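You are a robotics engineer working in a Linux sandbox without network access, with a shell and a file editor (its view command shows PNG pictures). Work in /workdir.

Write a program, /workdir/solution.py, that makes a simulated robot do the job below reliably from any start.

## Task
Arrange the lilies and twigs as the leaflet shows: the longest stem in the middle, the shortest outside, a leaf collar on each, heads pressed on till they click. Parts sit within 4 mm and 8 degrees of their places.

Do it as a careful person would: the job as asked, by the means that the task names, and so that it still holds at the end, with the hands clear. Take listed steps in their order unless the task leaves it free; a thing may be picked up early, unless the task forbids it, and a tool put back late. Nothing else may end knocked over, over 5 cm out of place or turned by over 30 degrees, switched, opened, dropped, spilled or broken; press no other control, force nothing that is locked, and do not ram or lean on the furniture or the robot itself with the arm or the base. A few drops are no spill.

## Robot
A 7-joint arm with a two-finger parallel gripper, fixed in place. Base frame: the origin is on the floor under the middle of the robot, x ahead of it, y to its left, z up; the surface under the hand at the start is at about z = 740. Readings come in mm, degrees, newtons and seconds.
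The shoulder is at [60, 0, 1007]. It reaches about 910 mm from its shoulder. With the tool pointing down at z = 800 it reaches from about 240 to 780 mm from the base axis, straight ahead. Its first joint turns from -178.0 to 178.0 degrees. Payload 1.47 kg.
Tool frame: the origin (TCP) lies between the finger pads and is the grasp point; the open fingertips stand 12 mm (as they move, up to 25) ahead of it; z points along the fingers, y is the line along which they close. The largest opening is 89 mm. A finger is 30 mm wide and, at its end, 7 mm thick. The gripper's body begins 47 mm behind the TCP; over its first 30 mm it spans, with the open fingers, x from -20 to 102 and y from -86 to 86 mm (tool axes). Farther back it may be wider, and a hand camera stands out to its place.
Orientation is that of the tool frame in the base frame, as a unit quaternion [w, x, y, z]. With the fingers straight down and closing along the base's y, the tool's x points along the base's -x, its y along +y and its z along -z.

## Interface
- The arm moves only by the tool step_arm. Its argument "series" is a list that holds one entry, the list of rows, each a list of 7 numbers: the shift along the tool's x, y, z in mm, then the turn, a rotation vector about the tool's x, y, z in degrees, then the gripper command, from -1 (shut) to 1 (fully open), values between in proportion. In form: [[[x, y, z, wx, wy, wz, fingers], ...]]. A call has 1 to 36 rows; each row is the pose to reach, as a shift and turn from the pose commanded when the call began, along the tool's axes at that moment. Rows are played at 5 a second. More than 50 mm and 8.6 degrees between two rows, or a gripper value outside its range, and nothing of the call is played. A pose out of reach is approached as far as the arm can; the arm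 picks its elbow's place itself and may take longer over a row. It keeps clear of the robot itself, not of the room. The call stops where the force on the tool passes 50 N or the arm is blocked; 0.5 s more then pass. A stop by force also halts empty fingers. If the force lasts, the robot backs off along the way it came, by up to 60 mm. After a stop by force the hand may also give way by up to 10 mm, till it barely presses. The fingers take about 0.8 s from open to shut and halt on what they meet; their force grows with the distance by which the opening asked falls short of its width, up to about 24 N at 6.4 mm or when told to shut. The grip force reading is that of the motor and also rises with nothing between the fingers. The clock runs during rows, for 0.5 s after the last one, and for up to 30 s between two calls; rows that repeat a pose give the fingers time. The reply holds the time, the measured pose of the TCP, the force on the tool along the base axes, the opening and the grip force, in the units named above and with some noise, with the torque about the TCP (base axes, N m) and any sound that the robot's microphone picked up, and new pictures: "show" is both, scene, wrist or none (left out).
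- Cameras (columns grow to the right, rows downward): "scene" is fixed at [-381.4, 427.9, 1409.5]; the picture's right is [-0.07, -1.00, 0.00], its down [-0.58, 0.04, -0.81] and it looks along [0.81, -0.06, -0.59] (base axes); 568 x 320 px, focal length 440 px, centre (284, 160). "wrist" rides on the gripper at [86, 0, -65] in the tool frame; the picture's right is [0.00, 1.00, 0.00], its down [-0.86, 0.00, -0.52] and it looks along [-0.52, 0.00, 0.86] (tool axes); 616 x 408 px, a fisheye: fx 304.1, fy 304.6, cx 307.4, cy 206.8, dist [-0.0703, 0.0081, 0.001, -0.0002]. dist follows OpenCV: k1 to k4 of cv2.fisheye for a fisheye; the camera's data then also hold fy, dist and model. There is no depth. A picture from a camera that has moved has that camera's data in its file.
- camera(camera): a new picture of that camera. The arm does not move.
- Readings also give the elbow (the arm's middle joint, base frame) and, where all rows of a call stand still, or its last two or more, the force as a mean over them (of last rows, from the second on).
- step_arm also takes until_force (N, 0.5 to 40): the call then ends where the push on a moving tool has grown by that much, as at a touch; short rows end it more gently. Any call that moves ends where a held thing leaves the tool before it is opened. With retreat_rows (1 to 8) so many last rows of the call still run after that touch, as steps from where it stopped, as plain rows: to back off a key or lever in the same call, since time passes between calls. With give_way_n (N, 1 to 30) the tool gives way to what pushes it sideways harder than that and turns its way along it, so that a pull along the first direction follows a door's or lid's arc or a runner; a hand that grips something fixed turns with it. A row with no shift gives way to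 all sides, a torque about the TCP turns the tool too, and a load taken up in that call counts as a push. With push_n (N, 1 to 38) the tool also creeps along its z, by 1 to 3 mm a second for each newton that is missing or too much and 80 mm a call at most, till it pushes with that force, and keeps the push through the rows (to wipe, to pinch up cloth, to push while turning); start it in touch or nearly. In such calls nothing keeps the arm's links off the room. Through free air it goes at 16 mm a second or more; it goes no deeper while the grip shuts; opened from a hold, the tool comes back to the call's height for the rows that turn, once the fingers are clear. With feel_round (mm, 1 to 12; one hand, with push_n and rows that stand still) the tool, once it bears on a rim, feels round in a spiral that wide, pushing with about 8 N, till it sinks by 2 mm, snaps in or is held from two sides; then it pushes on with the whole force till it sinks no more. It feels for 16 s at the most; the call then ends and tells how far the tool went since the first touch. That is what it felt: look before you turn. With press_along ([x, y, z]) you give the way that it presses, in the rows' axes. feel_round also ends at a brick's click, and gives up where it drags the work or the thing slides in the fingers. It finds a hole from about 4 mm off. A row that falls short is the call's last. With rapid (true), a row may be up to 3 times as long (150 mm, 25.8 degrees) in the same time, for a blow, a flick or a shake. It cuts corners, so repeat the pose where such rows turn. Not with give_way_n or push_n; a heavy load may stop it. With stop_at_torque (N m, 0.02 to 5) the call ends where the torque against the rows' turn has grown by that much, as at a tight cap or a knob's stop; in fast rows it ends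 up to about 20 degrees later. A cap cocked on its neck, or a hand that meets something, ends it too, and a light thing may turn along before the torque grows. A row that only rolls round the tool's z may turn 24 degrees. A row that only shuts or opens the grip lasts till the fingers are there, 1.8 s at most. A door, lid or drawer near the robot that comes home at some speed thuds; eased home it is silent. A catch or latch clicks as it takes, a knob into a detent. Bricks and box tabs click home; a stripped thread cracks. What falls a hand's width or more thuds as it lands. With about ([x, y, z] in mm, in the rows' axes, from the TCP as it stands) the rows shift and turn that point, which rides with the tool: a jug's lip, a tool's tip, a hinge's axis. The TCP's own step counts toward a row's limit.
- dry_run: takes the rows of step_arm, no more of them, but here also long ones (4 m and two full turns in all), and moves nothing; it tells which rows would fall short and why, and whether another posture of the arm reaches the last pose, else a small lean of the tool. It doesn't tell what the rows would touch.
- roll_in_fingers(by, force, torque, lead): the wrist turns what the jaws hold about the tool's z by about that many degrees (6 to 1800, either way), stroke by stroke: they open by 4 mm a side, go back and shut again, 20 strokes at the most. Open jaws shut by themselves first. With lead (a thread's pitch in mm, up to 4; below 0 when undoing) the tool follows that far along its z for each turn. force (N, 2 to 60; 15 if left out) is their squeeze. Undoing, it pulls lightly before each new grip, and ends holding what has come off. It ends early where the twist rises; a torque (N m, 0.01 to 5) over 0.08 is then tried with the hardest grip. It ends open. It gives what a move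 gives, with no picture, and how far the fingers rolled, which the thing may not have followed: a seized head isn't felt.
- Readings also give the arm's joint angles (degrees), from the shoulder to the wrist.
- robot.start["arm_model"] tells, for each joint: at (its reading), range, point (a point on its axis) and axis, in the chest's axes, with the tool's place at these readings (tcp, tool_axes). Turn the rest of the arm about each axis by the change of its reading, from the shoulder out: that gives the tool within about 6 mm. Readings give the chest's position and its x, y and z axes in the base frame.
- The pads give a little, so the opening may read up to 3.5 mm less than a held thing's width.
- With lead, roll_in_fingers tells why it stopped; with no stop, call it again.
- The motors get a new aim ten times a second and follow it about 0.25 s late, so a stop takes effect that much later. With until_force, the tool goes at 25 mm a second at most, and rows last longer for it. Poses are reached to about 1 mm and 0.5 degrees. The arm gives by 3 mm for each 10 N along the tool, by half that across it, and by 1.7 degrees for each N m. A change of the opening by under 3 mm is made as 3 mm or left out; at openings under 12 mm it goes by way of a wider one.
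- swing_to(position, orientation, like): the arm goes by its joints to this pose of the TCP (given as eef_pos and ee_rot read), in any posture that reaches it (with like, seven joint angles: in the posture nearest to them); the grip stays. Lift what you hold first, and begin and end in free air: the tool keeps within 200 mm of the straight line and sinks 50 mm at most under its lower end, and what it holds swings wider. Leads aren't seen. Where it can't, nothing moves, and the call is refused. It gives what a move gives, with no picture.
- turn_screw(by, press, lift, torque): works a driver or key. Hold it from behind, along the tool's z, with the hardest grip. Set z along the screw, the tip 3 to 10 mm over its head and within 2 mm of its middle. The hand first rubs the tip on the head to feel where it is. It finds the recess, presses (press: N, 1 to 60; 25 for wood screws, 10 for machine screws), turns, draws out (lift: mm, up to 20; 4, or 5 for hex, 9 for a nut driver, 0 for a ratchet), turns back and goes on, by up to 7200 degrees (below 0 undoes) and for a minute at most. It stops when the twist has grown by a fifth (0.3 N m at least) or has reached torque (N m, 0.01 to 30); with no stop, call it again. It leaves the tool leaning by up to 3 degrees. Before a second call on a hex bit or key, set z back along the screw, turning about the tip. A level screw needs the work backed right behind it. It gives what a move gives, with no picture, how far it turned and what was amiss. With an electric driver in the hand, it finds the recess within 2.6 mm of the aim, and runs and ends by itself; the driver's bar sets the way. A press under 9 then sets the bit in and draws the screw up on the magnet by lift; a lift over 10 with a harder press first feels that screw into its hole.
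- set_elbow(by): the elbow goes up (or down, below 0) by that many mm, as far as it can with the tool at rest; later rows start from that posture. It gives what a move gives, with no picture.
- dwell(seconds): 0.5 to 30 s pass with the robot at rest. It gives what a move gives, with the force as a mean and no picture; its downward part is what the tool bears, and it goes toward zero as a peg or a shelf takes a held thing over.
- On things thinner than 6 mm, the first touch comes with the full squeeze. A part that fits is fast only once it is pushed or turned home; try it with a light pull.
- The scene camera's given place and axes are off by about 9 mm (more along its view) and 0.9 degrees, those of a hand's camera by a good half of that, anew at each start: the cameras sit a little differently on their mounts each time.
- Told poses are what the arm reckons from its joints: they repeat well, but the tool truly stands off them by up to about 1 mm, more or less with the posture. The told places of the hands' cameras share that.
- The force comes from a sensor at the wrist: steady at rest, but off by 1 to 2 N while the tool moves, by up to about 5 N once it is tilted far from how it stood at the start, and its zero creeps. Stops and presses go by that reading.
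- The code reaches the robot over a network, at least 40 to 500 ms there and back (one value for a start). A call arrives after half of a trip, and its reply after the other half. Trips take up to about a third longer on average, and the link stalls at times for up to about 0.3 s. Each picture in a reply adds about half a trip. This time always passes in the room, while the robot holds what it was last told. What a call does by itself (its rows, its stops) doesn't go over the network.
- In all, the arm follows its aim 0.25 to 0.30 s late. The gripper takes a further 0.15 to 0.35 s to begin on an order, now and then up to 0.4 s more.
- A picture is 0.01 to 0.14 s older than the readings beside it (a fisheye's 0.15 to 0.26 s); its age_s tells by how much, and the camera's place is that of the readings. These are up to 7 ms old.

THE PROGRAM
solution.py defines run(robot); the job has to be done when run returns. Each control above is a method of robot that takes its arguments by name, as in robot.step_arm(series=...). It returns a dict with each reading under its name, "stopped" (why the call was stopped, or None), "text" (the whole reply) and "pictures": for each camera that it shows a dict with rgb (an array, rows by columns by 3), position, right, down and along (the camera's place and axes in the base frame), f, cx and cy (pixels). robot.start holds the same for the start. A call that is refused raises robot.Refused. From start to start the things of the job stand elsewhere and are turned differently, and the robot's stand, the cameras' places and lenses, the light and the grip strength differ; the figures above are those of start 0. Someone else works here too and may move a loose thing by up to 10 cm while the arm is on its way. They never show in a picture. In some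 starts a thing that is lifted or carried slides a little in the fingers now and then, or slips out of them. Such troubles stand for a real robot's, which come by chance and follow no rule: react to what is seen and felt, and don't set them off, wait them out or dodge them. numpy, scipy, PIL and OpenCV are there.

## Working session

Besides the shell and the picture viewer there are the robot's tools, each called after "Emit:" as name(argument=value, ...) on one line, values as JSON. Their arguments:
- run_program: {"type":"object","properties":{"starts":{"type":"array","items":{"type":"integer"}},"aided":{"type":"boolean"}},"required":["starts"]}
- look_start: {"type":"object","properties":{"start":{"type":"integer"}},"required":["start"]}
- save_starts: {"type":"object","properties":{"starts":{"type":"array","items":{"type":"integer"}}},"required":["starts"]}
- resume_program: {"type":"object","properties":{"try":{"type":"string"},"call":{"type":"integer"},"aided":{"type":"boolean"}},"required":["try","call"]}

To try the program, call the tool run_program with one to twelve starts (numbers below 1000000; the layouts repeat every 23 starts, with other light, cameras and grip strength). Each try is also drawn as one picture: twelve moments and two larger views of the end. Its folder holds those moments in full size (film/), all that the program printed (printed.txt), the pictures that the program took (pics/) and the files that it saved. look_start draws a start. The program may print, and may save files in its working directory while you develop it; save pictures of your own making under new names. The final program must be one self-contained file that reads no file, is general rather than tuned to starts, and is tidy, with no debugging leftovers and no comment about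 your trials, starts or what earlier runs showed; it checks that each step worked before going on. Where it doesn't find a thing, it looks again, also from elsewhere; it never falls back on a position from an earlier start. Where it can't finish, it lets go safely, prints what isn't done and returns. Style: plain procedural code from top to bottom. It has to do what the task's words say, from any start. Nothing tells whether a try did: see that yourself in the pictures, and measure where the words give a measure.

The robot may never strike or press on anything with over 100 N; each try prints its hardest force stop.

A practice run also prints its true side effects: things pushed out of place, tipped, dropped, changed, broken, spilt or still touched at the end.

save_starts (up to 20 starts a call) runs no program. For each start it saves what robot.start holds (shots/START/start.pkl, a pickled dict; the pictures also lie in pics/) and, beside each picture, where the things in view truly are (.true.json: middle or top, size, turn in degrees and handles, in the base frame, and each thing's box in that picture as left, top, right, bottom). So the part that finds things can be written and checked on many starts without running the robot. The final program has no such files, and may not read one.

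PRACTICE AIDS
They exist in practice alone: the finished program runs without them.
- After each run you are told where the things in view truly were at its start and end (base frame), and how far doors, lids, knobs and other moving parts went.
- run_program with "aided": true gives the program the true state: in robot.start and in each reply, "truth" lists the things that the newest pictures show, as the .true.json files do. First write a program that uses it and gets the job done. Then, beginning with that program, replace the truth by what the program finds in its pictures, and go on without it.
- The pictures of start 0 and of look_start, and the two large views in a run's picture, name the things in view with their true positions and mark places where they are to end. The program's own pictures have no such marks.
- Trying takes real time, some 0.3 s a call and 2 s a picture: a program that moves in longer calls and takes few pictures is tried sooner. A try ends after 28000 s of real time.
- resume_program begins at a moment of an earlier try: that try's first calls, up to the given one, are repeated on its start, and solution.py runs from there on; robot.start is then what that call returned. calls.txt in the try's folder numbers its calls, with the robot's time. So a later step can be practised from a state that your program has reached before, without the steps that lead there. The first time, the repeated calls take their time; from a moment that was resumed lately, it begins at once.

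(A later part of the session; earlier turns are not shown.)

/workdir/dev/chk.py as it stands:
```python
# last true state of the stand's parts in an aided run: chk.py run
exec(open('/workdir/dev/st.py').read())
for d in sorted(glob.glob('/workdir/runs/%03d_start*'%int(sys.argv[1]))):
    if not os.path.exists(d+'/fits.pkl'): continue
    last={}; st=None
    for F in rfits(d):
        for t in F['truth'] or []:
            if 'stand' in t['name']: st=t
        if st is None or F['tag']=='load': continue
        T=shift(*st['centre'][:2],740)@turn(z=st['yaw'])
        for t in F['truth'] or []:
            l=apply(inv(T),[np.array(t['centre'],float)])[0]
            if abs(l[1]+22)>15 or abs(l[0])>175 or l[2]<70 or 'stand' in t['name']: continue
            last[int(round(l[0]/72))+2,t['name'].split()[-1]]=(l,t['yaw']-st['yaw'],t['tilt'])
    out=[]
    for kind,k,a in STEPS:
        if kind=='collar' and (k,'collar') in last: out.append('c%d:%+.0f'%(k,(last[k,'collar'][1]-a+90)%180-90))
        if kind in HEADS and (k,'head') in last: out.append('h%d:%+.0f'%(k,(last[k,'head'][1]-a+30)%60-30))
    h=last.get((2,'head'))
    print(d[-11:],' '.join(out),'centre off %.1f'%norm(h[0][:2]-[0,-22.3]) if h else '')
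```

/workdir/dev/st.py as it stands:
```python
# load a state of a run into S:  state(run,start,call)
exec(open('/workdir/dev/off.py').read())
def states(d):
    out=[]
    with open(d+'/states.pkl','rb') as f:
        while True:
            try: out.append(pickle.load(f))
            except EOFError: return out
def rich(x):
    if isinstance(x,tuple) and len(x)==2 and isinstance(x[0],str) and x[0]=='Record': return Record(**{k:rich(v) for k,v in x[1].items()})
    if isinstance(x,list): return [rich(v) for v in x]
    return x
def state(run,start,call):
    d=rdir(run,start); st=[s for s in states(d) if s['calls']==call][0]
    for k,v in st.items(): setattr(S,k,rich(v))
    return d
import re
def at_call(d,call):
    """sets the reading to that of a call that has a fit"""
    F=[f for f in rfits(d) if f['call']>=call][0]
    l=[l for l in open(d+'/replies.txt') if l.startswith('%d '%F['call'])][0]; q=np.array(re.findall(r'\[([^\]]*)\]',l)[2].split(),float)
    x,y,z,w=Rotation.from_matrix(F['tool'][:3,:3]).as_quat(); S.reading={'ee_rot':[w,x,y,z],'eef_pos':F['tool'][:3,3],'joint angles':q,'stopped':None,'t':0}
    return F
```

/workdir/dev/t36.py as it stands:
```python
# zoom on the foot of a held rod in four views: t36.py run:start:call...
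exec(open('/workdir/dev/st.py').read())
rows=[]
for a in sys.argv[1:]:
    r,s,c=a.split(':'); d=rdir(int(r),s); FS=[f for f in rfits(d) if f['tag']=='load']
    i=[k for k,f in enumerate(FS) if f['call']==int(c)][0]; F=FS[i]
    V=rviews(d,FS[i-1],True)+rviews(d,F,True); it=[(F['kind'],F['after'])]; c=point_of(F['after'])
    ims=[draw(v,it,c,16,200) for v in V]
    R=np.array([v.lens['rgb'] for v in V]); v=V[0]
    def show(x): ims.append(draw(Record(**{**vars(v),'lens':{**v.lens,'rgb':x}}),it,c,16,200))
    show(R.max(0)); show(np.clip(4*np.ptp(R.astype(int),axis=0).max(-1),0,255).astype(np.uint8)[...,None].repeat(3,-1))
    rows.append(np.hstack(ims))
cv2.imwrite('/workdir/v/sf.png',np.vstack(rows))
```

Emit:
run_program(starts=[136,148,154,153,140,155], aided=true)

```text
start 136: the program ran to its end; ended at 4762 s after 1594 calls; force stops 0; side effects: none; picture: runs/035_start136/film.png
truly, at the start (base frame, mm): wooden flower stand middle [293.0, 441.0, 773.0], turned -42.0 degrees; short green stem middle [-31.0, 590.0, 796.0], turned -33.0 degrees; green leaf collar middle [221.0, 315.0, 755.0], turned 122.0 degrees; medium green stem middle [2.0, 640.0, 808.0], turned -33.0 degrees; green leaf collar middle [412.0, 162.0, 767.0], turned -60.0 degrees; long green stem middle [52.0, 607.0, 821.0], turned -33.0 degrees; green leaf collar middle [500.0, 223.0, 767.0], turned 144.0 degrees; medium green stem middle [69.0, 524.0, 808.0], turned -33.0 degrees; green leaf collar middle [452.0, 57.0, 747.0], turned 119.0 degrees; short green stem middle [19.0, 557.0, 796.0], turned -33.0 degrees; green leaf collar middle [605.0, 419.0, 755.0], turned 139.0 degrees; brown willow twig middle [57.0, 695.0, 852.0], turned -33.0 degrees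; brown willow twig middle [133.0, 645.0, 852.0], turned -33.0 degrees; brown willow twig middle [101.0, 761.0, 852.0], turned -33.0 degrees; brown willow twig middle [176.0, 712.0, 852.0], turned -33.0 degrees; white lily head middle [325.0, 297.0, 755.0], turned -85.0 degrees
truly, at the end (base frame, mm): wooden flower stand middle [292.0, 440.0, 773.0], turned -42.0 degrees; green leaf collar middle [221.0, 474.0, 866.0], turned -109.0 degrees; medium green stem middle [331.0, 375.0, 840.0], turned -71.0 degrees; green leaf collar middle [333.0, 372.0, 866.0], turned -160.0 degrees; long green stem middle [277.0, 423.0, 853.0], turned -76.0 degrees; green leaf collar middle [383.0, 329.0, 840.0], turned 84.0 degrees; green leaf collar middle [277.0, 423.0, 891.0], turned -143.0 degrees; green leaf collar middle [171.0, 518.0, 840.0], turned 8.0 degrees; brown willow twig middle [290.0, 501.0, 883.0], turned 35.0 degrees; brown willow twig middle [351.0, 447.0, 883.0], turned -110.0 degrees; brown willow twig middle [409.0, 395.0, 882.0], turned -119.0 degrees; brown willow twig middle [234.0, 551.0, 882.0], turned -123.0 degrees; white lily head middle [162.0, 526.0, 895.0], turned -108.0 degrees; yellow lily head middle [338.0, 368.0, 921.0], turned 108.0 degrees; white lily head middle [277.0, 424.0, 947.0], turned 77.0 degrees; yellow lily head middle [215.0, 479.0, 921.0], turned 78.0 degrees
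All twigs, stems, collars and heads are in place.

start 148: the program ran to its end; ended at 1628 s after 558 calls; force stops 0; side effects: none; picture: runs/035_start148/film.png
truly, at the start (base frame, mm): wooden flower stand middle [449.0, 233.0, 773.0], turned 167.0 degrees; short green stem middle [421.0, 576.0, 796.0], turned -104.0 degrees; green leaf collar middle [526.0, -145.0, 767.0], turned 119.0 degrees; medium green stem middle [479.0, 562.0, 808.0], turned -104.0 degrees; green leaf collar middle [611.0, 86.0, 755.0], turned -145.0 degrees; long green stem middle [465.0, 504.0, 821.0], turned -104.0 degrees; green leaf collar middle [529.0, -29.0, 767.0], turned -105.0 degrees; medium green stem middle [392.0, 460.0, 808.0], turned -104.0 degrees; green leaf collar middle [441.0, -1.0, 767.0], turned -125.0 degrees; short green stem middle [407.0, 518.0, 796.0], turned -104.0 degrees; green leaf collar middle [468.0, 111.0, 755.0], turned -14.0 degrees; brown willow twig middle [549.0, 528.0, 852.0], turned -104.0 degrees; brown willow twig middle [528.0, 441.0, 852.0], turned -104.0 degrees; brown willow twig middle [626.0, 510.0, 852.0], turned -104.0 degrees; brown willow twig middle [605.0, 422.0, 852.0], turned -104.0 degrees; white lily head middle [526.0, -272.0, 756.0], turned 128.0 degrees
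truly, at the end (base frame, mm): wooden flower stand middle [449.0, 233.0, 773.0], turned 167.0 degrees; short green stem middle [589.0, 224.0, 827.0], turned -114.0 degrees; green leaf collar middle [592.0, 223.0, 840.0], turned -134.0 degrees; medium green stem middle [384.0, 272.0, 840.0], turned 135.0 degrees; green leaf collar middle [315.0, 287.0, 840.0], turned 112.0 degrees; long green stem middle [454.0, 255.0, 853.0], turned -102.0 degrees; green leaf collar middle [528.0, 238.0, 866.0], turned -78.0 degrees; medium green stem middle [524.0, 239.0, 840.0], turned -117.0 degrees; green leaf collar middle [381.0, 273.0, 866.0], turned -128.0 degrees; short green stem middle [319.0, 287.0, 827.0], turned -146.0 degrees; green leaf collar middle [454.0, 254.0, 891.0], turned 67.0 degrees; brown willow twig middle [399.0, 200.0, 883.0], turned -13.0 degrees; brown willow twig middle [553.0, 164.0, 882.0], turned 156.0 degrees; brown willow twig middle [325.0, 217.0, 882.0], turned 161.0 degrees; brown willow twig middle [476.0, 181.0, 883.0], turned 165.0 degrees; white lily head middle [305.0, 290.0, 895.0], turned 49.0 degrees
All twigs, stems, collars and heads are in place.

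start 154: the program ran to its end; ended at 1790 s after 606 calls; force stops 0; side effects: none; picture: runs/035_start154/film.png
truly, at the start (base frame, mm): wooden flower stand middle [421.0, 399.0, 773.0], turned 142.0 degrees; short green stem middle [104.0, 561.0, 796.0], turned -41.0 degrees; green leaf collar middle [480.0, 111.0, 755.0], turned -97.0 degrees; medium green stem middle [143.0, 607.0, 808.0], turned -41.0 degrees; green leaf collar middle [309.0, 199.0, 755.0], turned 108.0 degrees; long green stem middle [188.0, 567.0, 821.0], turned -41.0 degrees; green leaf collar middle [590.0, 154.0, 767.0], turned 116.0 degrees; medium green stem middle [194.0, 483.0, 808.0], turned -41.0 degrees; green leaf collar middle [355.0, 281.0, 755.0], turned 63.0 degrees; short green stem middle [149.0, 522.0, 796.0], turned -41.0 degrees; green leaf collar middle [614.0, 402.0, 755.0], turned 126.0 degrees; brown willow twig middle [206.0, 653.0, 852.0], turned -41.0 degrees; brown willow twig middle [274.0, 594.0, 852.0], turned -41.0 degrees; brown willow twig middle [258.0, 713.0, 852.0], turned -41.0 degrees; brown willow twig middle [326.0, 654.0, 852.0], turned -41.0 degrees; white lily head middle [583.0, -116.0, 754.0], turned 31.0 degrees
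truly, at the end (base frame, mm): wooden flower stand middle [422.0, 399.0, 773.0], turned 142.0 degrees; short green stem middle [326.0, 502.0, 827.0], turned -43.0 degrees; green leaf collar middle [324.0, 504.0, 840.0], turned -93.0 degrees; medium green stem middle [379.0, 461.0, 840.0], turned -34.0 degrees; green leaf collar middle [435.0, 416.0, 891.0], turned 41.0 degrees; long green stem middle [436.0, 416.0, 853.0], turned -65.0 degrees; green leaf collar middle [547.0, 328.0, 840.0], turned -165.0 degrees; medium green stem middle [492.0, 372.0, 840.0], turned -72.0 degrees; green leaf collar middle [495.0, 369.0, 866.0], turned 76.0 degrees; short green stem middle [545.0, 331.0, 827.0], turned -73.0 degrees; green leaf collar middle [376.0, 464.0, 866.0], turned 25.0 degrees; brown willow twig middle [424.0, 339.0, 883.0], turned -5.0 degrees; brown willow twig middle [487.0, 292.0, 882.0], turned -17.0 degrees; brown willow twig middle [302.0, 437.0, 882.0], turned 152.0 degrees; brown willow twig middle [363.0, 388.0, 883.0], turned 175.0 degrees; white lily head middle [315.0, 511.0, 895.0], turned -7.0 degrees
All twigs, stems, collars and heads are in place.

start 153: the program ran to its end; ended at 1612 s after 590 calls; force stops 0; side effects: none; picture: runs/035_start153/film.png
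truly, at the start (base frame, mm): wooden flower stand middle [386.0, -147.0, 773.0], turned -147.0 degrees; short green stem middle [258.0, 174.0, 796.0], turned -87.0 degrees; green leaf collar middle [480.0, -656.0, 755.0], turned 79.0 degrees; medium green stem middle [318.0, 176.0, 808.0], turned -87.0 degrees; green leaf collar middle [345.0, -387.0, 767.0], turned 11.0 degrees; long green stem middle [321.0, 116.0, 821.0], turned -87.0 degrees; green leaf collar middle [512.0, -480.0, 767.0], turned 177.0 degrees; medium green stem middle [263.0, 54.0, 808.0], turned -87.0 degrees; green leaf collar middle [463.0, -341.0, 767.0], turned 161.0 degrees; short green stem middle [261.0, 114.0, 796.0], turned -87.0 degrees; green leaf collar middle [353.0, -587.0, 755.0], turned 88.0 degrees; brown willow twig middle [395.0, 163.0, 852.0], turned -87.0 degrees; brown willow twig middle [399.0, 73.0, 852.0], turned -87.0 degrees; brown willow twig middle [474.0, 166.0, 852.0], turned -87.0 degrees; brown willow twig middle [478.0, 76.0, 852.0], turned -87.0 degrees; white lily head middle [255.0, -479.0, 762.0], turned -137.0 degrees
truly, at the end (base frame, mm): wooden flower stand middle [386.0, -147.0, 773.0], turned -147.0 degrees; short green stem middle [490.0, -53.0, 827.0], turned -55.0 degrees; green leaf collar middle [310.0, -170.0, 866.0], turned 97.0 degrees; medium green stem middle [434.0, -90.0, 840.0], turned -68.0 degrees; green leaf collar middle [437.0, -88.0, 866.0], turned 147.0 degrees; long green stem middle [374.0, -127.0, 853.0], turned -179.0 degrees; green leaf collar middle [254.0, -206.0, 840.0], turned 154.0 degrees; medium green stem middle [313.0, -168.0, 840.0], turned -114.0 degrees; green leaf collar middle [493.0, -51.0, 840.0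], turned -93.0 degrees; short green stem middle [257.0, -204.0, 827.0], turned 136.0 degrees; green leaf collar middle [374.0, -126.0, 891.0], turned 116.0 degrees; brown willow twig middle [377.0, -206.0, 883.0], turned -84.0 degrees; brown willow twig middle [311.0, -247.0, 882.0], turned -98.0 degrees; brown willow twig middle [445.0, -161.0, 883.0], turned -54.0 degrees; brown willow twig middle [508.0, -120.0, 882.0], turned -57.0 degrees; white lily head middle [503.0, -45.0, 895.0], turned -28.0 degrees
All twigs, stems, collars and heads are in place.

start 140: the program ran to its end; ended at 1898 s after 665 calls; force stops 0; side effects: none; picture: runs/035_start140/film.png
truly, at the start (base frame, mm): wooden flower stand middle [527.0, 343.0, 773.0], turned 164.0 degrees; green leaf collar middle [444.0, 187.0, 755.0], turned 164.0 degrees; medium green stem middle [154.0, 522.0, 808.0], turned -68.0 degrees; green leaf collar middle [614.0, -114.0, 749.0], turned 67.0 degrees; long green stem middle [176.0, 466.0, 821.0], turned -68.0 degrees; green leaf collar middle [608.0, -71.0, 767.0], turned 19.0 degrees; medium green stem middle [142.0, 388.0, 808.0], turned -68.0 degrees; green leaf collar middle [435.0, 66.0, 755.0], turned -38.0 degrees; green leaf collar middle [858.0, 152.0, 755.0], turned -78.0 degrees; brown willow twig middle [231.0, 534.0, 852.0], turned -69.0 degrees; brown willow twig middle [264.0, 450.0, 852.0], turned -69.0 degrees; brown willow twig middle [304.0, 563.0, 852.0], turned -69.0 degrees; brown willow twig middle [338.0, 480.0, 852.0], turned -69.0 degrees; white lily head middle [887.0, -19.0, 755.0], turned -119.0 degrees; yellow lily head middle [743.0, 265.0, 755.0], turned -66.0 degrees; white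 lily head middle [534.0, 63.0, 765.0], turned 66.0 degrees
truly, at the end (base frame, mm): wooden flower stand middle [527.0, 343.0, 773.0], turned 164.0 degrees; green leaf collar middle [397.0, 404.0, 840.0], turned -74.0 degrees; green leaf collar middle [533.0, 364.0, 891.0], turned -118.0 degrees; long green stem middle [533.0, 364.0, 853.0], turned -85.0 degrees; green leaf collar middle [605.0, 342.0, 866.0], turned 99.0 degrees; medium green stem middle [465.0, 384.0, 840.0], turned -85.0 degrees; green leaf collar middle [461.0, 384.0, 866.0], turned -134.0 degrees; brown willow twig middle [627.0, 267.0, 882.0], turned 153.0 degrees; brown willow twig middle [554.0, 289.0, 883.0], turned 172.0 degrees; brown willow twig middle [402.0, 334.0, 882.0], turned 179.0 degrees; white lily head middle [532.0, 364.0, 947.0], turned -138.0 degrees; yellow lily head middle [454.0, 385.0, 921.0], turned -137.0 degrees; white lily head middle [386.0, 408.0, 895.0], turned 44.0 degrees; yellow lily head middle [612.0, 340.0, 921.0], turned -76.0 degrees; white lily head middle [680.0, 321.0, 895.0], turned 163.0 degrees; stem block middle [217.0, 483.0, 759.0], turned -68.0 degrees
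All twigs, stems, collars and heads are in place.

start 155: the program ran to its end; ended at 1670 s after 589 calls; force stops 0; side effects: none; picture: runs/035_start155/film.png
truly, at the start (base frame, mm): wooden flower stand middle [366.0, 523.0, 773.0], turned 146.0 degrees; short green stem middle [10.0, 654.0, 796.0], turned -44.0 degrees; green leaf collar middle [501.0, 300.0, 767.0], turned 1.0 degrees; medium green stem middle [52.0, 697.0, 808.0], turned -44.0 degrees; green leaf collar middle [692.0, 290.0, 755.0], turned 120.0 degrees; long green stem middle [95.0, 655.0, 821.0], turned -44.0 degrees; green leaf collar middle [180.0, 356.0, 755.0], turned 138.0 degrees; medium green stem middle [95.0, 570.0, 808.0], turned -44.0 degrees; green leaf collar middle [562.0, 179.0, 767.0], turned -136.0 degrees; short green stem middle [53.0, 612.0, 796.0], turned -44.0 degrees; green leaf collar middle [347.0, 379.0, 755.0], turned 122.0 degrees; brown willow twig middle [117.0, 740.0, 852.0], turned -44.0 degrees; brown willow twig middle [181.0, 677.0, 852.0], turned -44.0 degrees; brown willow twig middle [173.0, 796.0, 852.0], turned -44.0 degrees; brown willow twig middle [237.0, 733.0, 852.0], turned -44.0 degrees; white lily head middle [427.0, 174.0, 767.0], turned -179.0 degrees
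truly, at the end (base frame, mm): wooden flower stand middle [366.0, 523.0, 773.0], turned 146.0 degrees; short green stem middle [263.0, 620.0, 827.0], turned -46.0 degrees; green leaf collar middle [261.0, 622.0, 840.0], turned 91.0 degrees; medium green stem middle [319.0, 582.0, 840.0], turned -10.0 degrees; green leaf collar middle [441.0, 499.0, 866.0], turned -95.0 degrees; long green stem middle [378.0, 542.0, 853.0], turned -69.0 degrees; green leaf collar middle [377.0, 542.0, 891.0], turned -134.0 degrees; medium green stem middle [438.0, 502.0, 840.0], turned -70.0 degrees; green leaf collar middle [496.0, 462.0, 840.0], turned -160.0 degrees; short green stem middle [493.0, 464.0, 827.0], turned -91.0 degrees; green leaf collar middle [316.0, 584.0, 866.0], turned 30.0 degrees; brown willow twig middle [438.0, 421.0, 882.0], turned -180.0 degrees; brown willow twig middle [308.0, 508.0, 883.0], turned -158.0 degrees; brown willow twig middle [245.0, 553.0, 882.0], turned -121.0 degrees; brown willow twig middle [373.0, 464.0, 883.0], turned 157.0 degrees; white lily head middle [251.0, 629.0, 895.0], turned 87.0 degrees
All twigs, stems, collars and heads are in place.
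```

```bash
cd /workdir; python dev/chk.py 35 | cut -c1-200; for s in 136 148 154 153 140 155; do echo "== $s"; grep -n -e TROUBLE -e "^tries" runs/035_start$s/log.txt | cut -c1-150; done; python dev/t37.py 35 | cut -c1-160 | tail -30
```

```text
35_start136 c0:-5 c4:+1 c1:-2 c3:-3 c2:-1 h0:-6 
35_start140 c0:+2 c4:-3 c1:+0 c3:-3 c2:-2 h4:+0 h3:-1 h2:-2 centre off 1.2
35_start148 c0:+4 c4:+0 c1:+0 c3:+0 c2:+0 h4:+2 
35_start153 c0:-1 c4:-4 c1:-1 c3:-1 c2:+3 h0:-1 
35_start154 c0:-2 c4:+0 c1:-1 c3:-2 c2:-1 h4:-29 
35_start155 c0:-1 c4:+0 c1:+4 c3:-1 c2:+0 h4:+1 
== 136
102:TROUBLE a twig is not in its place 
129:TROUBLE a twig is not in its place 
147:TROUBLE the twig has been moved 
168:TROUBLE the twig cannot be taken as it lies 
189:TROUBLE a twig is not in its place 
241:TROUBLE the twig slipped out of the fingers 
291:TROUBLE the twig does not go in 
340:TROUBLE the twig does not go in 
421:TROUBLE the twig does not go in 
434:TROUBLE the twig does not go in 
522:TROUBLE no twig can be taken as it lies 
608:TROUBLE the fingers did not close on the twig as planned 
652:TROUBLE there is no free way to the next place 
860:TROUBLE the arm did not get where it was sent 
962:TROUBLE the head did not click 
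1084:tries [12, 8, 5, 4, 1, 1, 1, 1, 1, 1, 1, 1, 1, 3, 1, 1, 1, 4, 2, 4]
== 148
378:tries [1, 1, 1, 1, 1, 1, 1, 1, 1, 1, 1, 1, 1, 1, 1, 1, 1, 1, 1, 1]
== 154
412:tries [2, 1, 1, 1, 1, 1, 1, 1, 1, 1, 1, 1, 1, 1, 1, 1, 1, 2, 1, 3]
== 153
402:tries [1, 1, 1, 1, 1, 1, 1, 1, 1, 1, 1, 1, 1, 1, 1, 1, 1, 1, 1, 3]
== 140
461:tries [2, 1, 1, 1, 1, 1, 1, 1, 1, 1, 1, 1, 2, 2, 1, 1, 1, 2, 2, 1]
== 155
398:tries [1, 1, 1, 1, 1, 1, 1, 1, 1, 1, 1, 1, 1, 1, 1, 1, 1, 2, 2, 1]
('collar', 0, -15.0) 5 mean 1.0 
('collar', 0, 0.0) 19 mean 1.0 
('collar', 0, 15.0) 5 mean 1.0 
('collar', 0, 45.0) 1 mean 1.0 
('head', 0, -75.0) 3 mean 1.0 
('head', 0, -65.0) 3 mean 1.7 3[0.1,0.,]@035:136#1411
('head', 0, -55.0) 8 mean 1.0 
('head', 0, -45.0) 15 mean 1.1 
('head', 0, -35.0) 3 mean 1.0 
('stem', 0, -15.0) 6 mean 1.3 
('stem', 0, 0.0) 22 mean 1.1 
('stem', 0, 12.0) 2 mean 1.5 
('twig', 49.0, -80.0) 3 mean 6.0 7[,0.4,-1.4]@035:136#573 7[,0.4,-1.4]@035:136#601 4[-1.2,,1.4]@035:136#629
('twig', 49.0, 80.0) 1 mean 1.0 
('twig', 165.0, -35.0) 4 mean 1.0 
('twig', 165.0, -24.0) 8 mean 1.2 
('twig', 182.0, -35.0) 2 mean 1.0 
('twig', 182.0, -24.0) 1 mean 1.0 
('twig', 182.0, -12.0) 2 mean 1.0 
('twig', 182.0, 0.0) 13 mean 1.0 
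('twig', 182.0, 12.0) 2 mean 1.0 
```

```bash
cd /workdir && sed -n 60,135p runs/035_start136/log.txt | sed 's/array//g; s/np.float64//g; s/  */ /g; s/\[ /[/g' | cut -c1-175
```

```text
gap 48.0 49.6 [0. 0.9 -0.1 -0.2 -0.1 -0. ]
 fit load white #46 p19 d [-1.8 0.2 -1.1 -0.5 0.5 1.1] score 0.44 0.42 ERR [-1.6 0.7 2.1] tilt 74/72 yaw 87/87.0
=== step 0 [('twig', 5, 0)] call 51 t 192 real 405
plan twig [281.4 447.1 783.9] n 0 None
plan twig [101.2 760.9 850.7] n 2 (([165. , 6.7, -24. , -0. , 0. ]), '56+6', ([68.7, 37. , 30.4, 73. , -31.2, 53.2, -145.3]))
plan twig [132.9 645.5 850.7] n 1 (([182. , 6.7, 0. , 0. , 0. ]), '12+8', ([82.7, 40.4, -0.1, 50.4, 1.4, 89.2, 75.4]))
plan twig [58.1 694.7 850.7] n 1 (([165. , 6.7, -24. , -0. , 0. ]), '49+6', ([98.1, 24.2, -2.1, 86.5, -18.8, 52.8, -124.6]))
plan twig [281.4 447.1 783.9] n 0 None
 fit part twig #57 p21 d [-1. -0.2 -0. 0.2 0.3 -2.5] score 0.75 ERR [-0.8 0.3 0.5] tilt 2/1 yaw -37/-33.0
plan twig [132.2 645.3 850.7] n 1 (([182. , 6.7, 0. , 0. , 0. ]), '15+11', ([82.7, 39.4, -0.1, 52.2, 1.6, 88.1, 77.9]))
 fit part twig #60 p22 d [0.9 0.2 0. 0. -0.3 0.7] score 0.75 ERR [-0.5 0.3 0.5] tilt 1/1 yaw -36/-33.0
plan twig [132.5 645.3 850.8] n 1 (([182. , 6.7, 0. , 0. , 0. ]), '13+11', ([82.8, 39.8, -0. , 51.5, 1.3, 88.5, 77.3]))
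gap 6.4 6.7 [0.5 -0.8 -0.2 0.4 0. -0.5]
 fit load twig #67 p24 d [0.2 -0.2 -0.1 -1.7 0.2 -3.7] score 0.62 0.62 ERR [0.4 -0. 0.2] tilt 11/12 yaw -30/-27.0
 fit stand stand #67 p24 d [-0.6 0.5 0. 0. 0. 0.1] score 0.35 0.35 1.87 
 fit load twig #70 p26 d [-0.1 -0.1 0.3 -0.1 0.1 3.6] score 0.55 0.55 ERR [-0.8 -0.6 0.7] tilt 10/10 yaw -23/-23.0
 fit foot twig #70 p26 d [0.3 0.6 0. 0.2 -0.1 -0. ] score 0.96 0.60 -0.26 0.01 ERR [-57.6 -692.5 -752.1] tilt 178/1 yaw 41/-33.0
 fit stand stand #70 p26 d [-0. 0.1 0. 0. 0. -0. ] score 0.34 0.34 3.77 
 socket 5 [0.5 0.2 -0. ] 0.29 0.98
engage [-0.4 0. ] True height -0.4 of 27.5 [-0.4, -0.4, 2.9]
 fit stand stand #76 p28 d [-0.3 -0.6 0. 0. 0. 0. ] score 0.33 0.33 2.00 
 fit placed5 twig #76 p28 d [0.3 -0.2 -0. -2.1 -1.8 0. ] score 0.55 0.93 ERR [0.1 0.1 0.4] tilt 13/13 yaw -27/-28.0
=== step 1 [('twig', 6, 0)] call 76 t 258 real 455
plan twig [281.4 447.1 783.9] n 0 None
plan twig [101.2 760.9 850.7] n 2 (([165. , 6.7, -24. , -0. , 0. ]), '56+10', ([68.7, 37. , 30.4, 73. , -31.2, 53.2, -145.3]))
plan twig [58.1 694.7 850.7] n 1 (([165. , 6.7, -24. , -0. , 0. ]), '49+10', ([98.1, 24.2, -2.1, 86.5, -18.8, 52.8, -124.6]))
plan twig [281.4 447.1 783.9] n 0 None
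 fit part twig #80 p30 d [-0.2 1.8 -0. 0.1 -0.4 5.7] score 0.76 ERR [1.2 1.4 0.5] tilt 1/1 yaw -27/-33.0
plan twig [58.2 696.4 850.7] n 1 (([165. , 6.7, -24. , -0. , 0. ]), '55+6', ([97.4, 23. , -2.1, 88.8, -17.5, 49.9, -131.3]))
 fit part twig #83 p31 d [-0. -0.4 0. 0.1 -0.2 2.5] score 0.75 ERR [0.7 1.1 0.5] tilt 1/1 yaw -25/-33.0
plan twig [57.6 696.1 850.8] n 1 (([165. , 6.7, -24. , -0. , 0. ]), '51+6', ([97.1, 22.4, -2.1, 90. , -16.9, 48.6, -134.1]))
gap 6.7 6.7 [0.2 -0.7 0.4 0.4 -0.1 -0.2]
 fit load twig #93 p33 d [-0.9 -0.1 0.1 -0.9 0.7 -0.8] score 0.62 0.63 ERR [-3.1 1.2 -0.4] tilt 8/10 yaw 62/62.0
 fit stand stand #93 p33 d [1.1 -0.7 0. 0. 0. 0.1] score 0.31 0.31 1.04 
 fit load twig #96 p35 d [0.2 -0.2 -0.1 0.2 0.3 0.2] score 0.56 0.56 ERR [-3.1 1.6 0. ] tilt 8/9 yaw 63/63.0
 fit foot twig #96 p35 d [-0.3 -0.7 0. -0.2 0.1 0. ] score 0.73 0.62 0.23 -0.27 ERR [-213.8 -550.8 -804. ] tilt 157/13 yaw -95/-28.0
 fit stand stand #96 p35 d [0.3 -0.1 0. 0. 0. -0. ] score 0.32 0.32 2.13 
 socket 6 [0.3 0.3 -0. ] 0.33 1.00
engage [-0.4 0. ] True height -1.7 of 27.5 [1.2, -0.6, 0.1]
 fit stand stand #102 p37 d [-0. -0.2 0. 0. 0. -0.1] score 0.32 0.32 1.40 
 fit placed6 twig #102 p37 d [0.4 0.7 -0. 2.3 -2.4 -0. ] score 0.12 0.55 ERR [57.5 -60.5 2.2] tilt 5/13 yaw 62/-28.0
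 fit placed6 twig #109 p41 d [0.2 -0.4 0. -2.2 -0.4 0. ] score 0.07 0.86 ERR [52.6 -54. 1.7] tilt 8/13 yaw 62/-28.0
TROUBLE a twig is not in its place 
=== step 1 [('twig', 6, 0)] call 109 t 354 real 513
gone twig [281.4 447.1 783.9]
 found twig True [180.1 708.6 811. ] 0.74 [0. -0. 1.]
 found twig False [285.1 603.6 745. ] 0.64 [-0.5 0.8 0. ]
plan twig [101.2 760.9 850.7] n 2 (([165. , 6.7, -24. , -0. , 0. ]), '56+15', ([68.7, 37. , 30.4, 73. , -31.2, 53.2, -145.3]))
plan twig [176. 711.7 850.7] n 2 (([182. , 6.7, -24. , -0. , 0. ]), '40+15', ([90.2, 43. , -0.8, 51.9, -21. , 77. , -104.6]))
plan twig [318.6 553.9 742. ] n 0 None
 fit part twig #118 p45 d [0.4 -1. 0. -0.8 -0.5 -3. ] score 0.68 ERR [-0.2 0.4 0.5] tilt 2/1 yaw -26/-33.0
plan twig [175.8 712.4 850.8] n 1 (([182. , 6.7, -35. , 3.4, 0. ]), '60+7', ([96.1, 43.2, -3.4, 55.4, -31.3, 75.9, -94.7]))
 fit part twig #121 p46 d [2.1 2.4 0. 0.9 -0.7 -15.8] score 0.66 ERR [0.9 1.1 0.5] tilt 1/1 yaw -42/-33.0
plan twig [176.9 713.1 850.8] n 1 (([165. , 6.7, -24. , -0. , 0. ]), '78+6', ([88.6, 30.9, -2.1, 76.4, -18.2, 56.4, -126.6]))
 fit part twig #124 p47 d [0.1 -0.4 -0. -0.1 -0. 24.9] score 0.68 ERR [0.7 0.9 0.5] tilt 1/1 yaw -17/-33.0
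plan twig [176.7 712.9 850.8] n 1 (([182. , 6.7, -24. , -0. , 0. ]), '66+7', ([90.3, 40.2, -1.1, 57.3, -21.4, 72.9, -109.8]))
 fit part twig #127 p48 d [-0.2 0.1 0. -0.1 0.1 -17.4] score 0.67 ERR [0.8 1. 0.5] tilt 1/1 yaw -35/-33.0
plan twig [176.7 713. 850.8] n 1 (([165. , 6.7, -24. , -0. , 0. ]), '78+6', ([87.4, 28.5, -2.2, 80.7, -15.5, 51.9, -135.7]))
gap 6.7 6.7 [-0.7 -0.7 -0.6 0.4 0.2 -0.1]
 fit load twig #138 p50 d [0. -0.3 0.1 -0.9 0. -0.4] score 0.59 0.58 ERR [-1.6 -0.3 0. ] tilt 8/10 yaw 62/62.0
 fit stand stand #138 p50 d [-0. -0. 0. 0. 0. -0.1] score 0.31 0.30 1.05 
 fit load twig #141 p52 d [-0.8 -0.1 0.2 0.1 0.6 2.4] score 0.55 0.57 ERR [-2. 0.9 0.4] tilt 8/10 yaw 65/63.0
 fit foot twig #141 p52 d [-0.5 -1.8 0. -0.6 0.2 0. ] score 0.69 1.67 0.25 -0.74 ERR [-294.4 -553.6 -667.6] tilt 156/88 yaw -97/34.0
 fit stand stand #141 p52 d [-0.2 -0.1 0. 0. 0. 0. ] score 0.32 0.32 2.11 
 socket 6 [0.1 0.2 -0. ] 0.32 1.00
engage [-0.4 0. ] True height -1.1 of 27.5 [1.0, -0.6, 0.2]
 fit stand stand #147 p54 d [0.2 -0.3 0. 0. 0. -0.1] score 0.32 0.32 1.35 
 fit placed6 twig #147 p54 d [-0.7 -0.3 -0. -1.8 2.1 0. ] score 0.12 0.62 ERR [54.9 -51. 1.2] tilt 10/13 yaw 62/-28.0
 fit placed6 twig #154 p58 d [-0.4 0.1 0. -1.4 -0.6 0. ] score 0.09 0.70 ERR [53. -55.4 1.9] tilt 7/13 yaw 62/-28.0
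TROUBLE a twig is not in its place 
=== step 1 [('twig', 6, 0)] call 154 t 483 real 593
 found twig False [237. 540.5 781. ] 0.57 [-0.1 -1. 0.2]
 found twig False [153. 486.5 745. ] 0.43 [-0.8 0.6 -0.1]
 found twig False [330. 327.5 745. ] 0.44 [0.7 -0.7 -0.2]
 found twig False [276. 642.5 745. ] 0.59 [-0.4 0.9 0.2]
 found twig False [189. 522.5 781. ] 0.45 [-1. -0. 0.2]
```

```bash
cd /workdir && grep -n -e "fit foot" -e engage -e "fit load twig" runs/035_start136/log.txt | sed 's/  */ /g; s/\[ /[/g' | cut -c1-150 | sed -n 9,30p; sed -i 's/draw(v,it,c,16,200)/draw(v,it,c,24,200)/; s/,it,c,16,200))/,it,c,24,200))/' dev/t36.py; python dev/t36.py 035:136:96 035:136:141 035:136:70
```

```text
119: fit load twig #138 p50 d [0. -0.3 0.1 -0.9 0. -0.4] score 0.59 0.58 ERR [-1.6 -0.3 0. ] tilt 8/10 yaw 62/62.0
121: fit load twig #141 p52 d [-0.8 -0.1 0.2 0.1 0.6 2.4] score 0.55 0.57 ERR [-2. 0.9 0.4] tilt 8/10 yaw 65/63.0
122: fit foot twig #141 p52 d [-0.5 -1.8 0. -0.6 0.2 0. ] score 0.69 1.67 0.25 -0.74 ERR [-294.4 -553.6 -667.6] tilt 156/88 yaw -97/34.0
125:engage [-0.4 0. ] True height -1.1 of 27.5 [1.0, -0.6, 0.2]
179: fit load twig #199 p79 d [0.1 -0.6 0.6 -1.3 -0.1 2.6] score 0.59 0.60 ERR [-0.3 -0.5 -0.2] tilt 9/11 yaw 65/61.0
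181: fit load twig #202 p81 d [-0.2 -0.4 -0. 0.2 0.4 -3.4] score 0.56 0.57 ERR [-1.2 0.3 -0.4] tilt 7/10 yaw 59/59.0
182: fit foot twig #202 p81 d [-0. -0.2 0. -0.1 0. 0. ] score 0.69 0.19 -0.02 -0.08 ERR [-297.4 -553. -669. ] tilt 156/88 yaw -95/35.0
185:engage [-0.4 0. ] True height -2.3 of 27.5 [1.0, -0.6, 0.2]
260: fit load twig #291 p118 d [0.1 -1.1 -0. 0. -0.4 -4.8] score 0.55 0.54 ERR [1.3 0.5 1.7] tilt 7/7 yaw 88/80.0
261: fit load twig #294 p120 d [-1.2 -0.1 1.1 0.4 -0.5 1.6] score 0.60 0.56 ERR [2.8 1.6 2.7] tilt 8/8 yaw 95/85.0
263:engage [-0.4 0. ] False height 3.0 of 27.5 [0.6, 0.7, 1.4]
282: fit load twig #326 p131 d [-0.6 -0.2 0.3 -1.7 0.4 -2.6] score 0.79 0.78 ERR [1.3 -0.6 -0.8] tilt 1/1 yaw 54/57.0
283: fit foot twig #326 p131 d [-0.6 -0.6 0. -0.2 0.2 -0. ] score 0.95 -0.81 0.02 -0.18 ERR [-284.8 -572.6 -650.3] tilt 167/91 yaw 44/43.0
284:engage [-0.4 0. ] False height 31.0 of 30.0 [0.7, -0.5, 0.7]
285:engage [-2. 0.] False height 30.8 of 30.0 [1.1, -0.4, 0.8]
286:engage [1.2 0. ] False height 31.0 of 30.0 [0.7, -0.6, 1.0]
287:engage [-1.2 1.4] False height 30.8 of 30.0 [0.7, -0.7, 0.7]
288:engage [-1.2 -1.4] False height 30.6 of 30.0 [0.7, -0.6, 0.8]
289:engage [0.4 1.4] False height 29.9 of 30.0 [0.6, -0.6, 0.3]
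290:engage [0.4 -1.4] False height 30.7 of 30.0 [0.5, -0.7, 0.8]
293: fit load twig #352 p133 d [0.2 -0. -0. -0.2 0.2 -2.2] score 0.80 0.77 ERR [0.8 -0.3 -0.5] tilt 1/1 yaw 54/58.0
294: fit foot twig #352 p133 d [-0.2 -0.3 0. -0.1 0.1 -0. ] score 0.96 -0.33 0.03 -0.08 ERR [-285. -572.2 -650.3] tilt 167/91 yaw 47/43.0
```

View /workdir/v/sf.png

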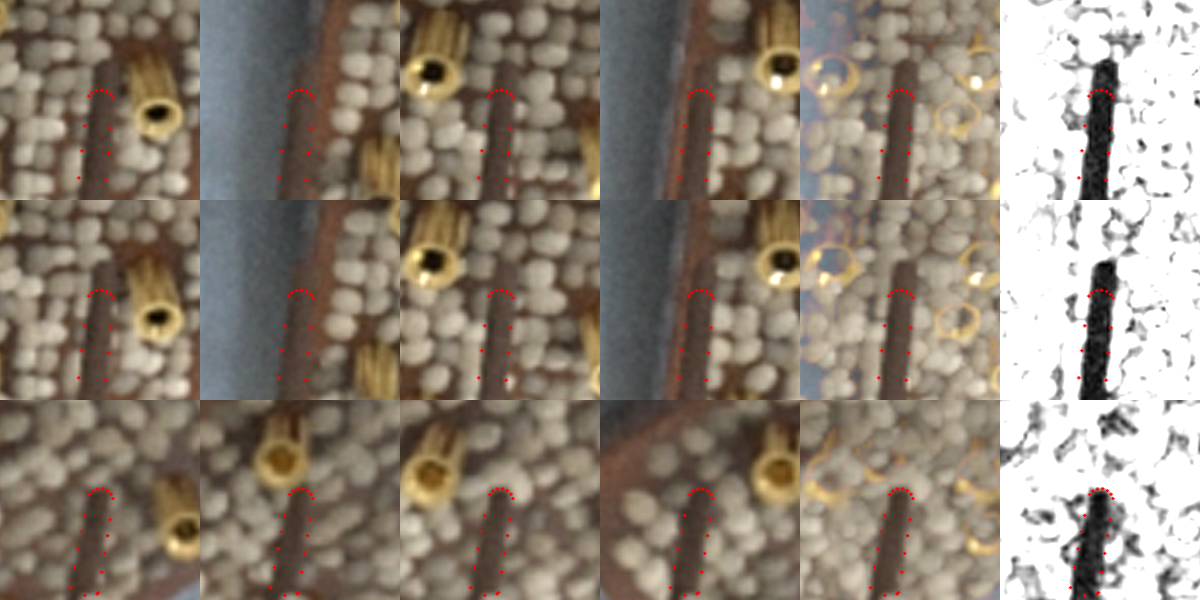

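```bash
cd /workdir && sed -n 274,345p runs/035_start136/log.txt | grep -v -e "^engage" -e "fit stand" | sed 's/array//g; s/np.float64//g; s/  */ /g; s/\[ /[/g' | cut -c1-150; echo ....; sed -n 398,448p runs/035_start136/log.txt | grep -v -e "fit stand" | sed 's/array//g; s/np.float64//g; s/  */ /g; s/\[ /[/g' | cut -c1-150
```

```text
 fit part twig #316 p128 d [0.6 2.3 -1.6 0.7 -0.4 -11. ] score 0.47 ERR [0.2 0.1 -1.5] tilt 12/13 yaw -37/-28.0
 found twig False [260.1 584.1 745. ] 0.47 [-0.7 0.7 0.1]
plan twig [236.3 551.8 878.8] n 1 (([182. , 6.7, 12. , 0. , 0. ]), '41+2', ([81.4, 39.8, 1.3, 47.7, -16.2, 101.7, 75.8]))
 fit part twig #319 p129 d [0.5 -0.5 -0. -0.2 -0.2 2.6] score 0.47 ERR [0.3 -0.2 -1.5] tilt 13/13 yaw -35/-28.0
 found twig False [245.3 527.8 781. ] 0.43 [-0.6 0.8 -0.1]
 found twig False [260.3 584.8 745. ] 0.47 [-0.7 0.7 0.1]
plan twig [236.3 551.5 878.8] n 1 (([182. , 6.7, 12. , 0. , 0. ]), '27+2', ([82.6, 38.9, -1.4, 49.2, -14.5, 100.6, 72.6]))
gap 6.7 6.7 [0.6 -0.2 -0.2 0.4 0. 0.1]
 fit load twig #326 p131 d [-0.6 -0.2 0.3 -1.7 0.4 -2.6] score 0.79 0.78 ERR [1.3 -0.6 -0.8] tilt 1/1 yaw 54/57.0
 fit foot twig #326 p131 d [-0.6 -0.6 0. -0.2 0.2 -0. ] score 0.95 -0.81 0.02 -0.18 ERR [-284.8 -572.6 -650.3] tilt 167/91 yaw 44/43.0
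TROUBLE the twig does not go in 
=== step 0 [('twig', 5, 0)] call 348 t 1273 real 1395
 fit load twig #352 p133 d [0.2 -0. -0. -0.2 0.2 -2.2] score 0.80 0.77 ERR [0.8 -0.3 -0.5] tilt 1/1 yaw 54/58.0
 fit foot twig #352 p133 d [-0.2 -0.3 0. -0.1 0.1 -0. ] score 0.96 -0.33 0.03 -0.08 ERR [-285. -572.2 -650.3] tilt 167/91 yaw 47/43.0
=== step 0 [('twig', 5, 0)] call 357 t 1294 real 1410
plan twig [243.8 439.6 773.1] n 0 None
plan twig [243.8 439.6 773.1] n 0 None
plan twig [295.3 575.9 743.6] n 0 None
plan twig [133.3 645. 849.8] n 3 (([182. , 6.7, 0. , 0. , 0. ]), '50+11', ([82.7, 40.4, -0.1, 50.5, 1.3, 89.1, -14.6]))
 fit part twig #360 p135 d [-0.8 0. 1. 0.6 0.5 12.8] score 0.65 ERR [0.3 -0.4 0.5] tilt 2/2 yaw 69/60.0
plan twig [134.2 644.6 850.8] n 1 (([182. , 6.7, -12. , -0. , 0. ]), '57+6', ([79.2, 23.1, 0.2, 80.9, 8.6, 66.2, 146.8]))
 fit part twig #364 p137 d [0.9 1.1 -0. 0.1 -0.5 -2.9] score 0.77 ERR [-0.6 0. 0.5] tilt 2/2 yaw 66/60.0
plan twig [133.3 645.1 850.7] n 1 (([182. , 6.7, -12. , -0. , 0. ]), '34+7', ([89.1, 22.5, -11.8, 82.5, 13.3, 65.3, 147.1]))
 fit part twig #367 p138 d [-0.1 -0.7 0. -0.2 0. 2.9] score 0.77 ERR [-0.4 -0.1 0.5] tilt 2/2 yaw 69/60.0
plan twig [133.6 644.9 850.8] n 1 (([182. , 6.7, -12. , -0. , 0. ]), '30+7', ([79.5, 22.6, 0.3, 81.8, 8.3, 65.4, 147. ]))
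gap 6.7 6.7 [-0.2 0.2 -0.7 -0.6 -0.2 0.1]
 fit load twig #374 p140 d [-0.4 -0.8 0.2 1.6 0. 2.3] score 0.67 0.69 ERR [-0.7 -0.2 0. ] tilt 9/9 yaw 80/79.0
 fit load twig #377 p142 d [-0.1 -0.6 0.2 0.3 -0.3 -0.9] score 0.58 0.58 ERR [-0.6 0.2 0.6] tilt 10/10 yaw 76/76.0
 fit foot twig #377 p142 d [1.9 2.5 0. 0.8 -0.6 -0. ] score 0.58 -2.96 0.73 0.64 ERR [-252.6 -575.8 -649.2] tilt 169/91 yaw -140/43.0
 socket 5 [0.2 -0.1 0. ] 0.30 1.00
 fit placed5 twig #383 p144 d [0.1 -1.1 0. -1.4 2.3 0. ] score 0.59 0.94 ERR [0. -1.7 0.4] tilt 13/13 yaw 78/78.0
=== step 2 [('twig', 7, 0)] call 383 t 1359 real 1457
plan twig [243.8 439.6 773.1] n 0 None
plan twig [243.8 439.6 773.1] n 0 None
plan twig [295.3 575.9 743.6] n 0 None
plan twig [295.3 575.9 743.6] n 0 None
plan twig [243.8 439.6 773.1] n 0 None
 fit part twig #390 p148 d [2.1 -1.7 0.4 -0.8 -1.1 -3.5] score 0.51 ERR [-0.8 1.7 -2.1] tilt 90/88 yaw 34/33.0
 found twig False [280.3 599.9 745. ] 0.49 [-0.6 0.8 -0. ]
plan twig [235. 549.9 880.7] n 1 (([182. , 6.7, -24. , -0. , 0. ]), '36+6', ([66.3, 18. , -0.3, 82.4, 13.3, 76.3, 124.6]))
 fit part twig #396 p150 d [5.5 3.1 0.7 0.9 -1.5 8.7] score 0.63 ERR [-0.7 1.4 0.4] tilt 11/13 yaw 87/78.0
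plan twig [234.3 553.1 880.7] n 1 (([182. , 6.7, -24. , -0. , 0. ]), '47+6', ([64.6, 20.6, -0.5, 78.7, 16.5, 79.7, 114.3]))
 fit part twig #399 p151 d [-1.1 -0.1 -0.5 -0.1 0.4 -10.6] score 0.65 ERR [-0.7 1. -0.1] tilt 11/13 yaw 76/78.0
plan twig [234.3 552.7 880.2] n 1 (([182. , 6.7, -24. , -0. , 0. ]), '48+6', ([66.1, 16.3, -0.2, 85.2, 14. , 73.8, 125.7]))
gap 6.7 6.7 [-0.5 0.3 -0.2 -0.6 -0.1 -0.2]
 fit load twig #407 p153 d [0. -0.9 0.5 1.5 -1.2 5.3] score 0.81 0.83 ERR [0. 0.6 0.9] tilt 3/4 yaw -29/-35.0
 fit foot twig #407 p153 d [-0.5 -0.8 0. -0.2 0.2 -0. ] score 0.96 0.76 -0.35 -0.37 ERR [-234.3 -576.2 -655.8] tilt 155/91 yaw -141/43.0
TROUBLE the twig does not go in 
=== step 0 [('twig', 5, 0)] call 429 t 1486 real 1529
 fit load twig #433 p155 d [-0.1 -0.2 0.3 0.2 -0.2 1.8] score 0.80 0.79 ERR [-0.2 0.7 1.3] tilt 1/2 yaw -2/-10.0
 fit foot twig #433 p155 d [-0.8 -0.5 0. -0.1 0.2 -0. ] score 0.89 0.81 0.05 -0.39 ERR [-234. -576.2 -656.3] tilt 154/91 yaw -143/43.0
 fit load twig #436 p157 d [0. -0.1 0.1 0. 0.3 1.4] score 0.83 0.83 ERR [-0.5 0.9 1.2] tilt 2/2 yaw 18/8.0
 fit foot twig #436 p157 d [-0.8 -0.4 0. -0.1 0.2 -0. ] score 0.94 0.77 0.11 -0.37 ERR [-234. -576.1 -656.4] tilt 154/91 yaw -145/43.0
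....
 fit load twig #540 p188 d [-0.5 -1. -1.4 -1.4 -0.3 1.4] score 0.59 0.56 ERR [0.9 -0.3 -3.9] tilt 90/92 yaw -85/96.0
=== step 0 [('twig', 5, 0)] call 545 t 1836 real 1745
plan twig [243.8 439.6 773.1] n 0 None
plan twig [243.8 439.6 773.1] n 0 None
plan twig [133.3 646. 849.9] n 1 (([182. , 6.7, 0. , 0. , 0. ]), '52+10', ([82.6, 40.3, -0.1, 50.8, 1.5, 88.8, -75.1]))
plan twig [679.9 40.2 747. ] n 2 (([49., 6., 80., 0., 1.]), '22+32', ([3.7, 37. , 0. , 85.2, 0. , 68. , 0.1]))
 fit part twig #554 p194 d [-15.3 3.6 210.4 12.3 174.3 -2.3] score 0.66 ERR [-1.9 0. 0.8] tilt 88/88 yaw 99/99.0
plan twig [680.9 46.3 746.8] n 4 (([49., 6., -80., 0., 1.]), '85+38', ([4.3, 40.2, 0.1, 83.7, 0.7, 48.1, -4.8]))
 fit part twig #557 p195 d [-0.3 0.1 -0.3 0. 0.1 -2. ] score 0.66 ERR [-1.6 -0. 0.8] tilt 88/88 yaw 99/99.0
plan twig [681.2 46.2 746.7] n 2 (([49., 6., -80., 0., 1.]), '56+41', ([4.3, 40.3, 0.1, 83.6, 0.7, 48.2, -4.7]))
gap 6.1 6 [-0.5 0.2 -0.7 -0.1 0. -0.1]
untwist [27.7 42.7 -32.9 80.4 27. 56.4 -19.1] [84.3 -4.4 11. 145.7 -107.2 55.6 -46.1]
 fit load twig #570 p197 d [0.2 -0.3 0.5 -0.2 -0.1 0.1] score 0.78 0.78 ERR [0.6 1.1 1.4] tilt 10/11 yaw -42/-43.0
 fit load twig #573 p199 d [0.4 -0.1 -0.1 0. -0.1 0.1] score 0.89 0.89 ERR [0.9 0.6 1.3] tilt 10/11 yaw -42/-43.0
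 socket 5 [-0. 0. -0.] 0.20 1.00
engage [-0.4 0. ] False height 29.1 of 27.5 [0.5, -0.7, 0.8]
engage [-2. 0.] False height 29.0 of 27.5 [0.6, -0.6, 0.8]
engage [1.2 0. ] False height 28.8 of 27.5 [0.7, -0.5, 0.5]
engage [-1.2 1.4] False height 29.2 of 27.5 [0.2, -0.6, 0.6]
engage [-1.2 -1.4] False height 29.2 of 27.5 [0.7, -0.6, 0.8]
engage [0.4 1.4] False height 29.2 of 27.5 [0.7, -0.5, 0.7]
engage [0.4 -1.4] False height 29.3 of 27.5 [0.5, -0.6, 0.8]
TROUBLE the twig does not go in 
=== step 0 [('twig', 5, 0)] call 594 t 1938 real 1802
 fit load twig #598 p201 d [0.3 -0. 0.1 -0.1 -0.1 0.3] score 0.77 0.77 ERR [0.1 0.5 1.4] tilt 10/11 yaw -42/-43.0
 fit load twig #601 p203 d [0.1 -0. -0.2 -0. -0.1 0.2] score 0.91 0.91 ERR [0.3 0.4 1.7] tilt 10/11 yaw -42/-43.0
 socket 5 [-0.2 -0.6 0.1] 0.20 1.00
engage [-0.4 0. ] False height 29.3 of 27.5 [0.6, -0.4, 0.5]
engage [-2. 0.] False height 29.2 of 27.5 [0.7, -0.5, 0.6]
engage [1.2 0. ] False height 29.2 of 27.5 [0.7, -0.8, 0.5]
engage [-1.2 1.4] False height 29.3 of 27.5 [0.8, -0.4, 0.6]
engage [-1.2 -1.4] False height 28.9 of 27.5 [0.6, -0.3, 0.9]
engage [0.4 1.4] False height 29.1 of 27.5 [0.4, -0.7, 0.5]
engage [0.4 -1.4] False height 29.1 of 27.5 [0.5, -0.5, 0.8]
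TROUBLE the twig does not go in 
=== step 0 [('twig', 5, 0)] call 622 t 1984 real 1828
 fit load twig #626 p205 d [0.4 -0.1 0.1 0.2 -0.1 -0.1] score 0.84 0.83 ERR [-0.1 0.7 2.1] tilt 10/11 yaw -42/-43.0
 fit load twig #629 p207 d [0.2 0.1 -0.2 -0.4 -0.1 0.4] score 0.89 0.89 ERR [0.5 0.9 1.9] tilt 10/11 yaw -42/-43.0
 socket 5 [-0.3 -0.7 0.1] 0.20 1.00
engage [-0.4 0. ] False height 28.8 of 27.5 [0.7, -0.5, 0.6]
engage [-2. 0.] False height 26.8 of 27.5 [1.2, -0.4, 0.6]
engage [1.2 0. ] False height 28.7 of 27.5 [0.7, -0.4, 0.6]
engage [-1.2 1.4] True height 0.4 of 27.5 [0.4, 0.4, 3.5]
 fit placed5 twig #644 p209 d [0.4 -0.3 -0. -1.4 -2.2 0. ] score 0.64 0.59 ERR [-2.3 -0.6 0.5] tilt 12/13 yaw -41/-43.0
=== step 2 [('twig', 7, 0)] call 644 t 2028 real 1855
plan twig [243.8 439.6 773.1] n 0 None
plan twig [243.8 439.6 773.1] n 0 None
```

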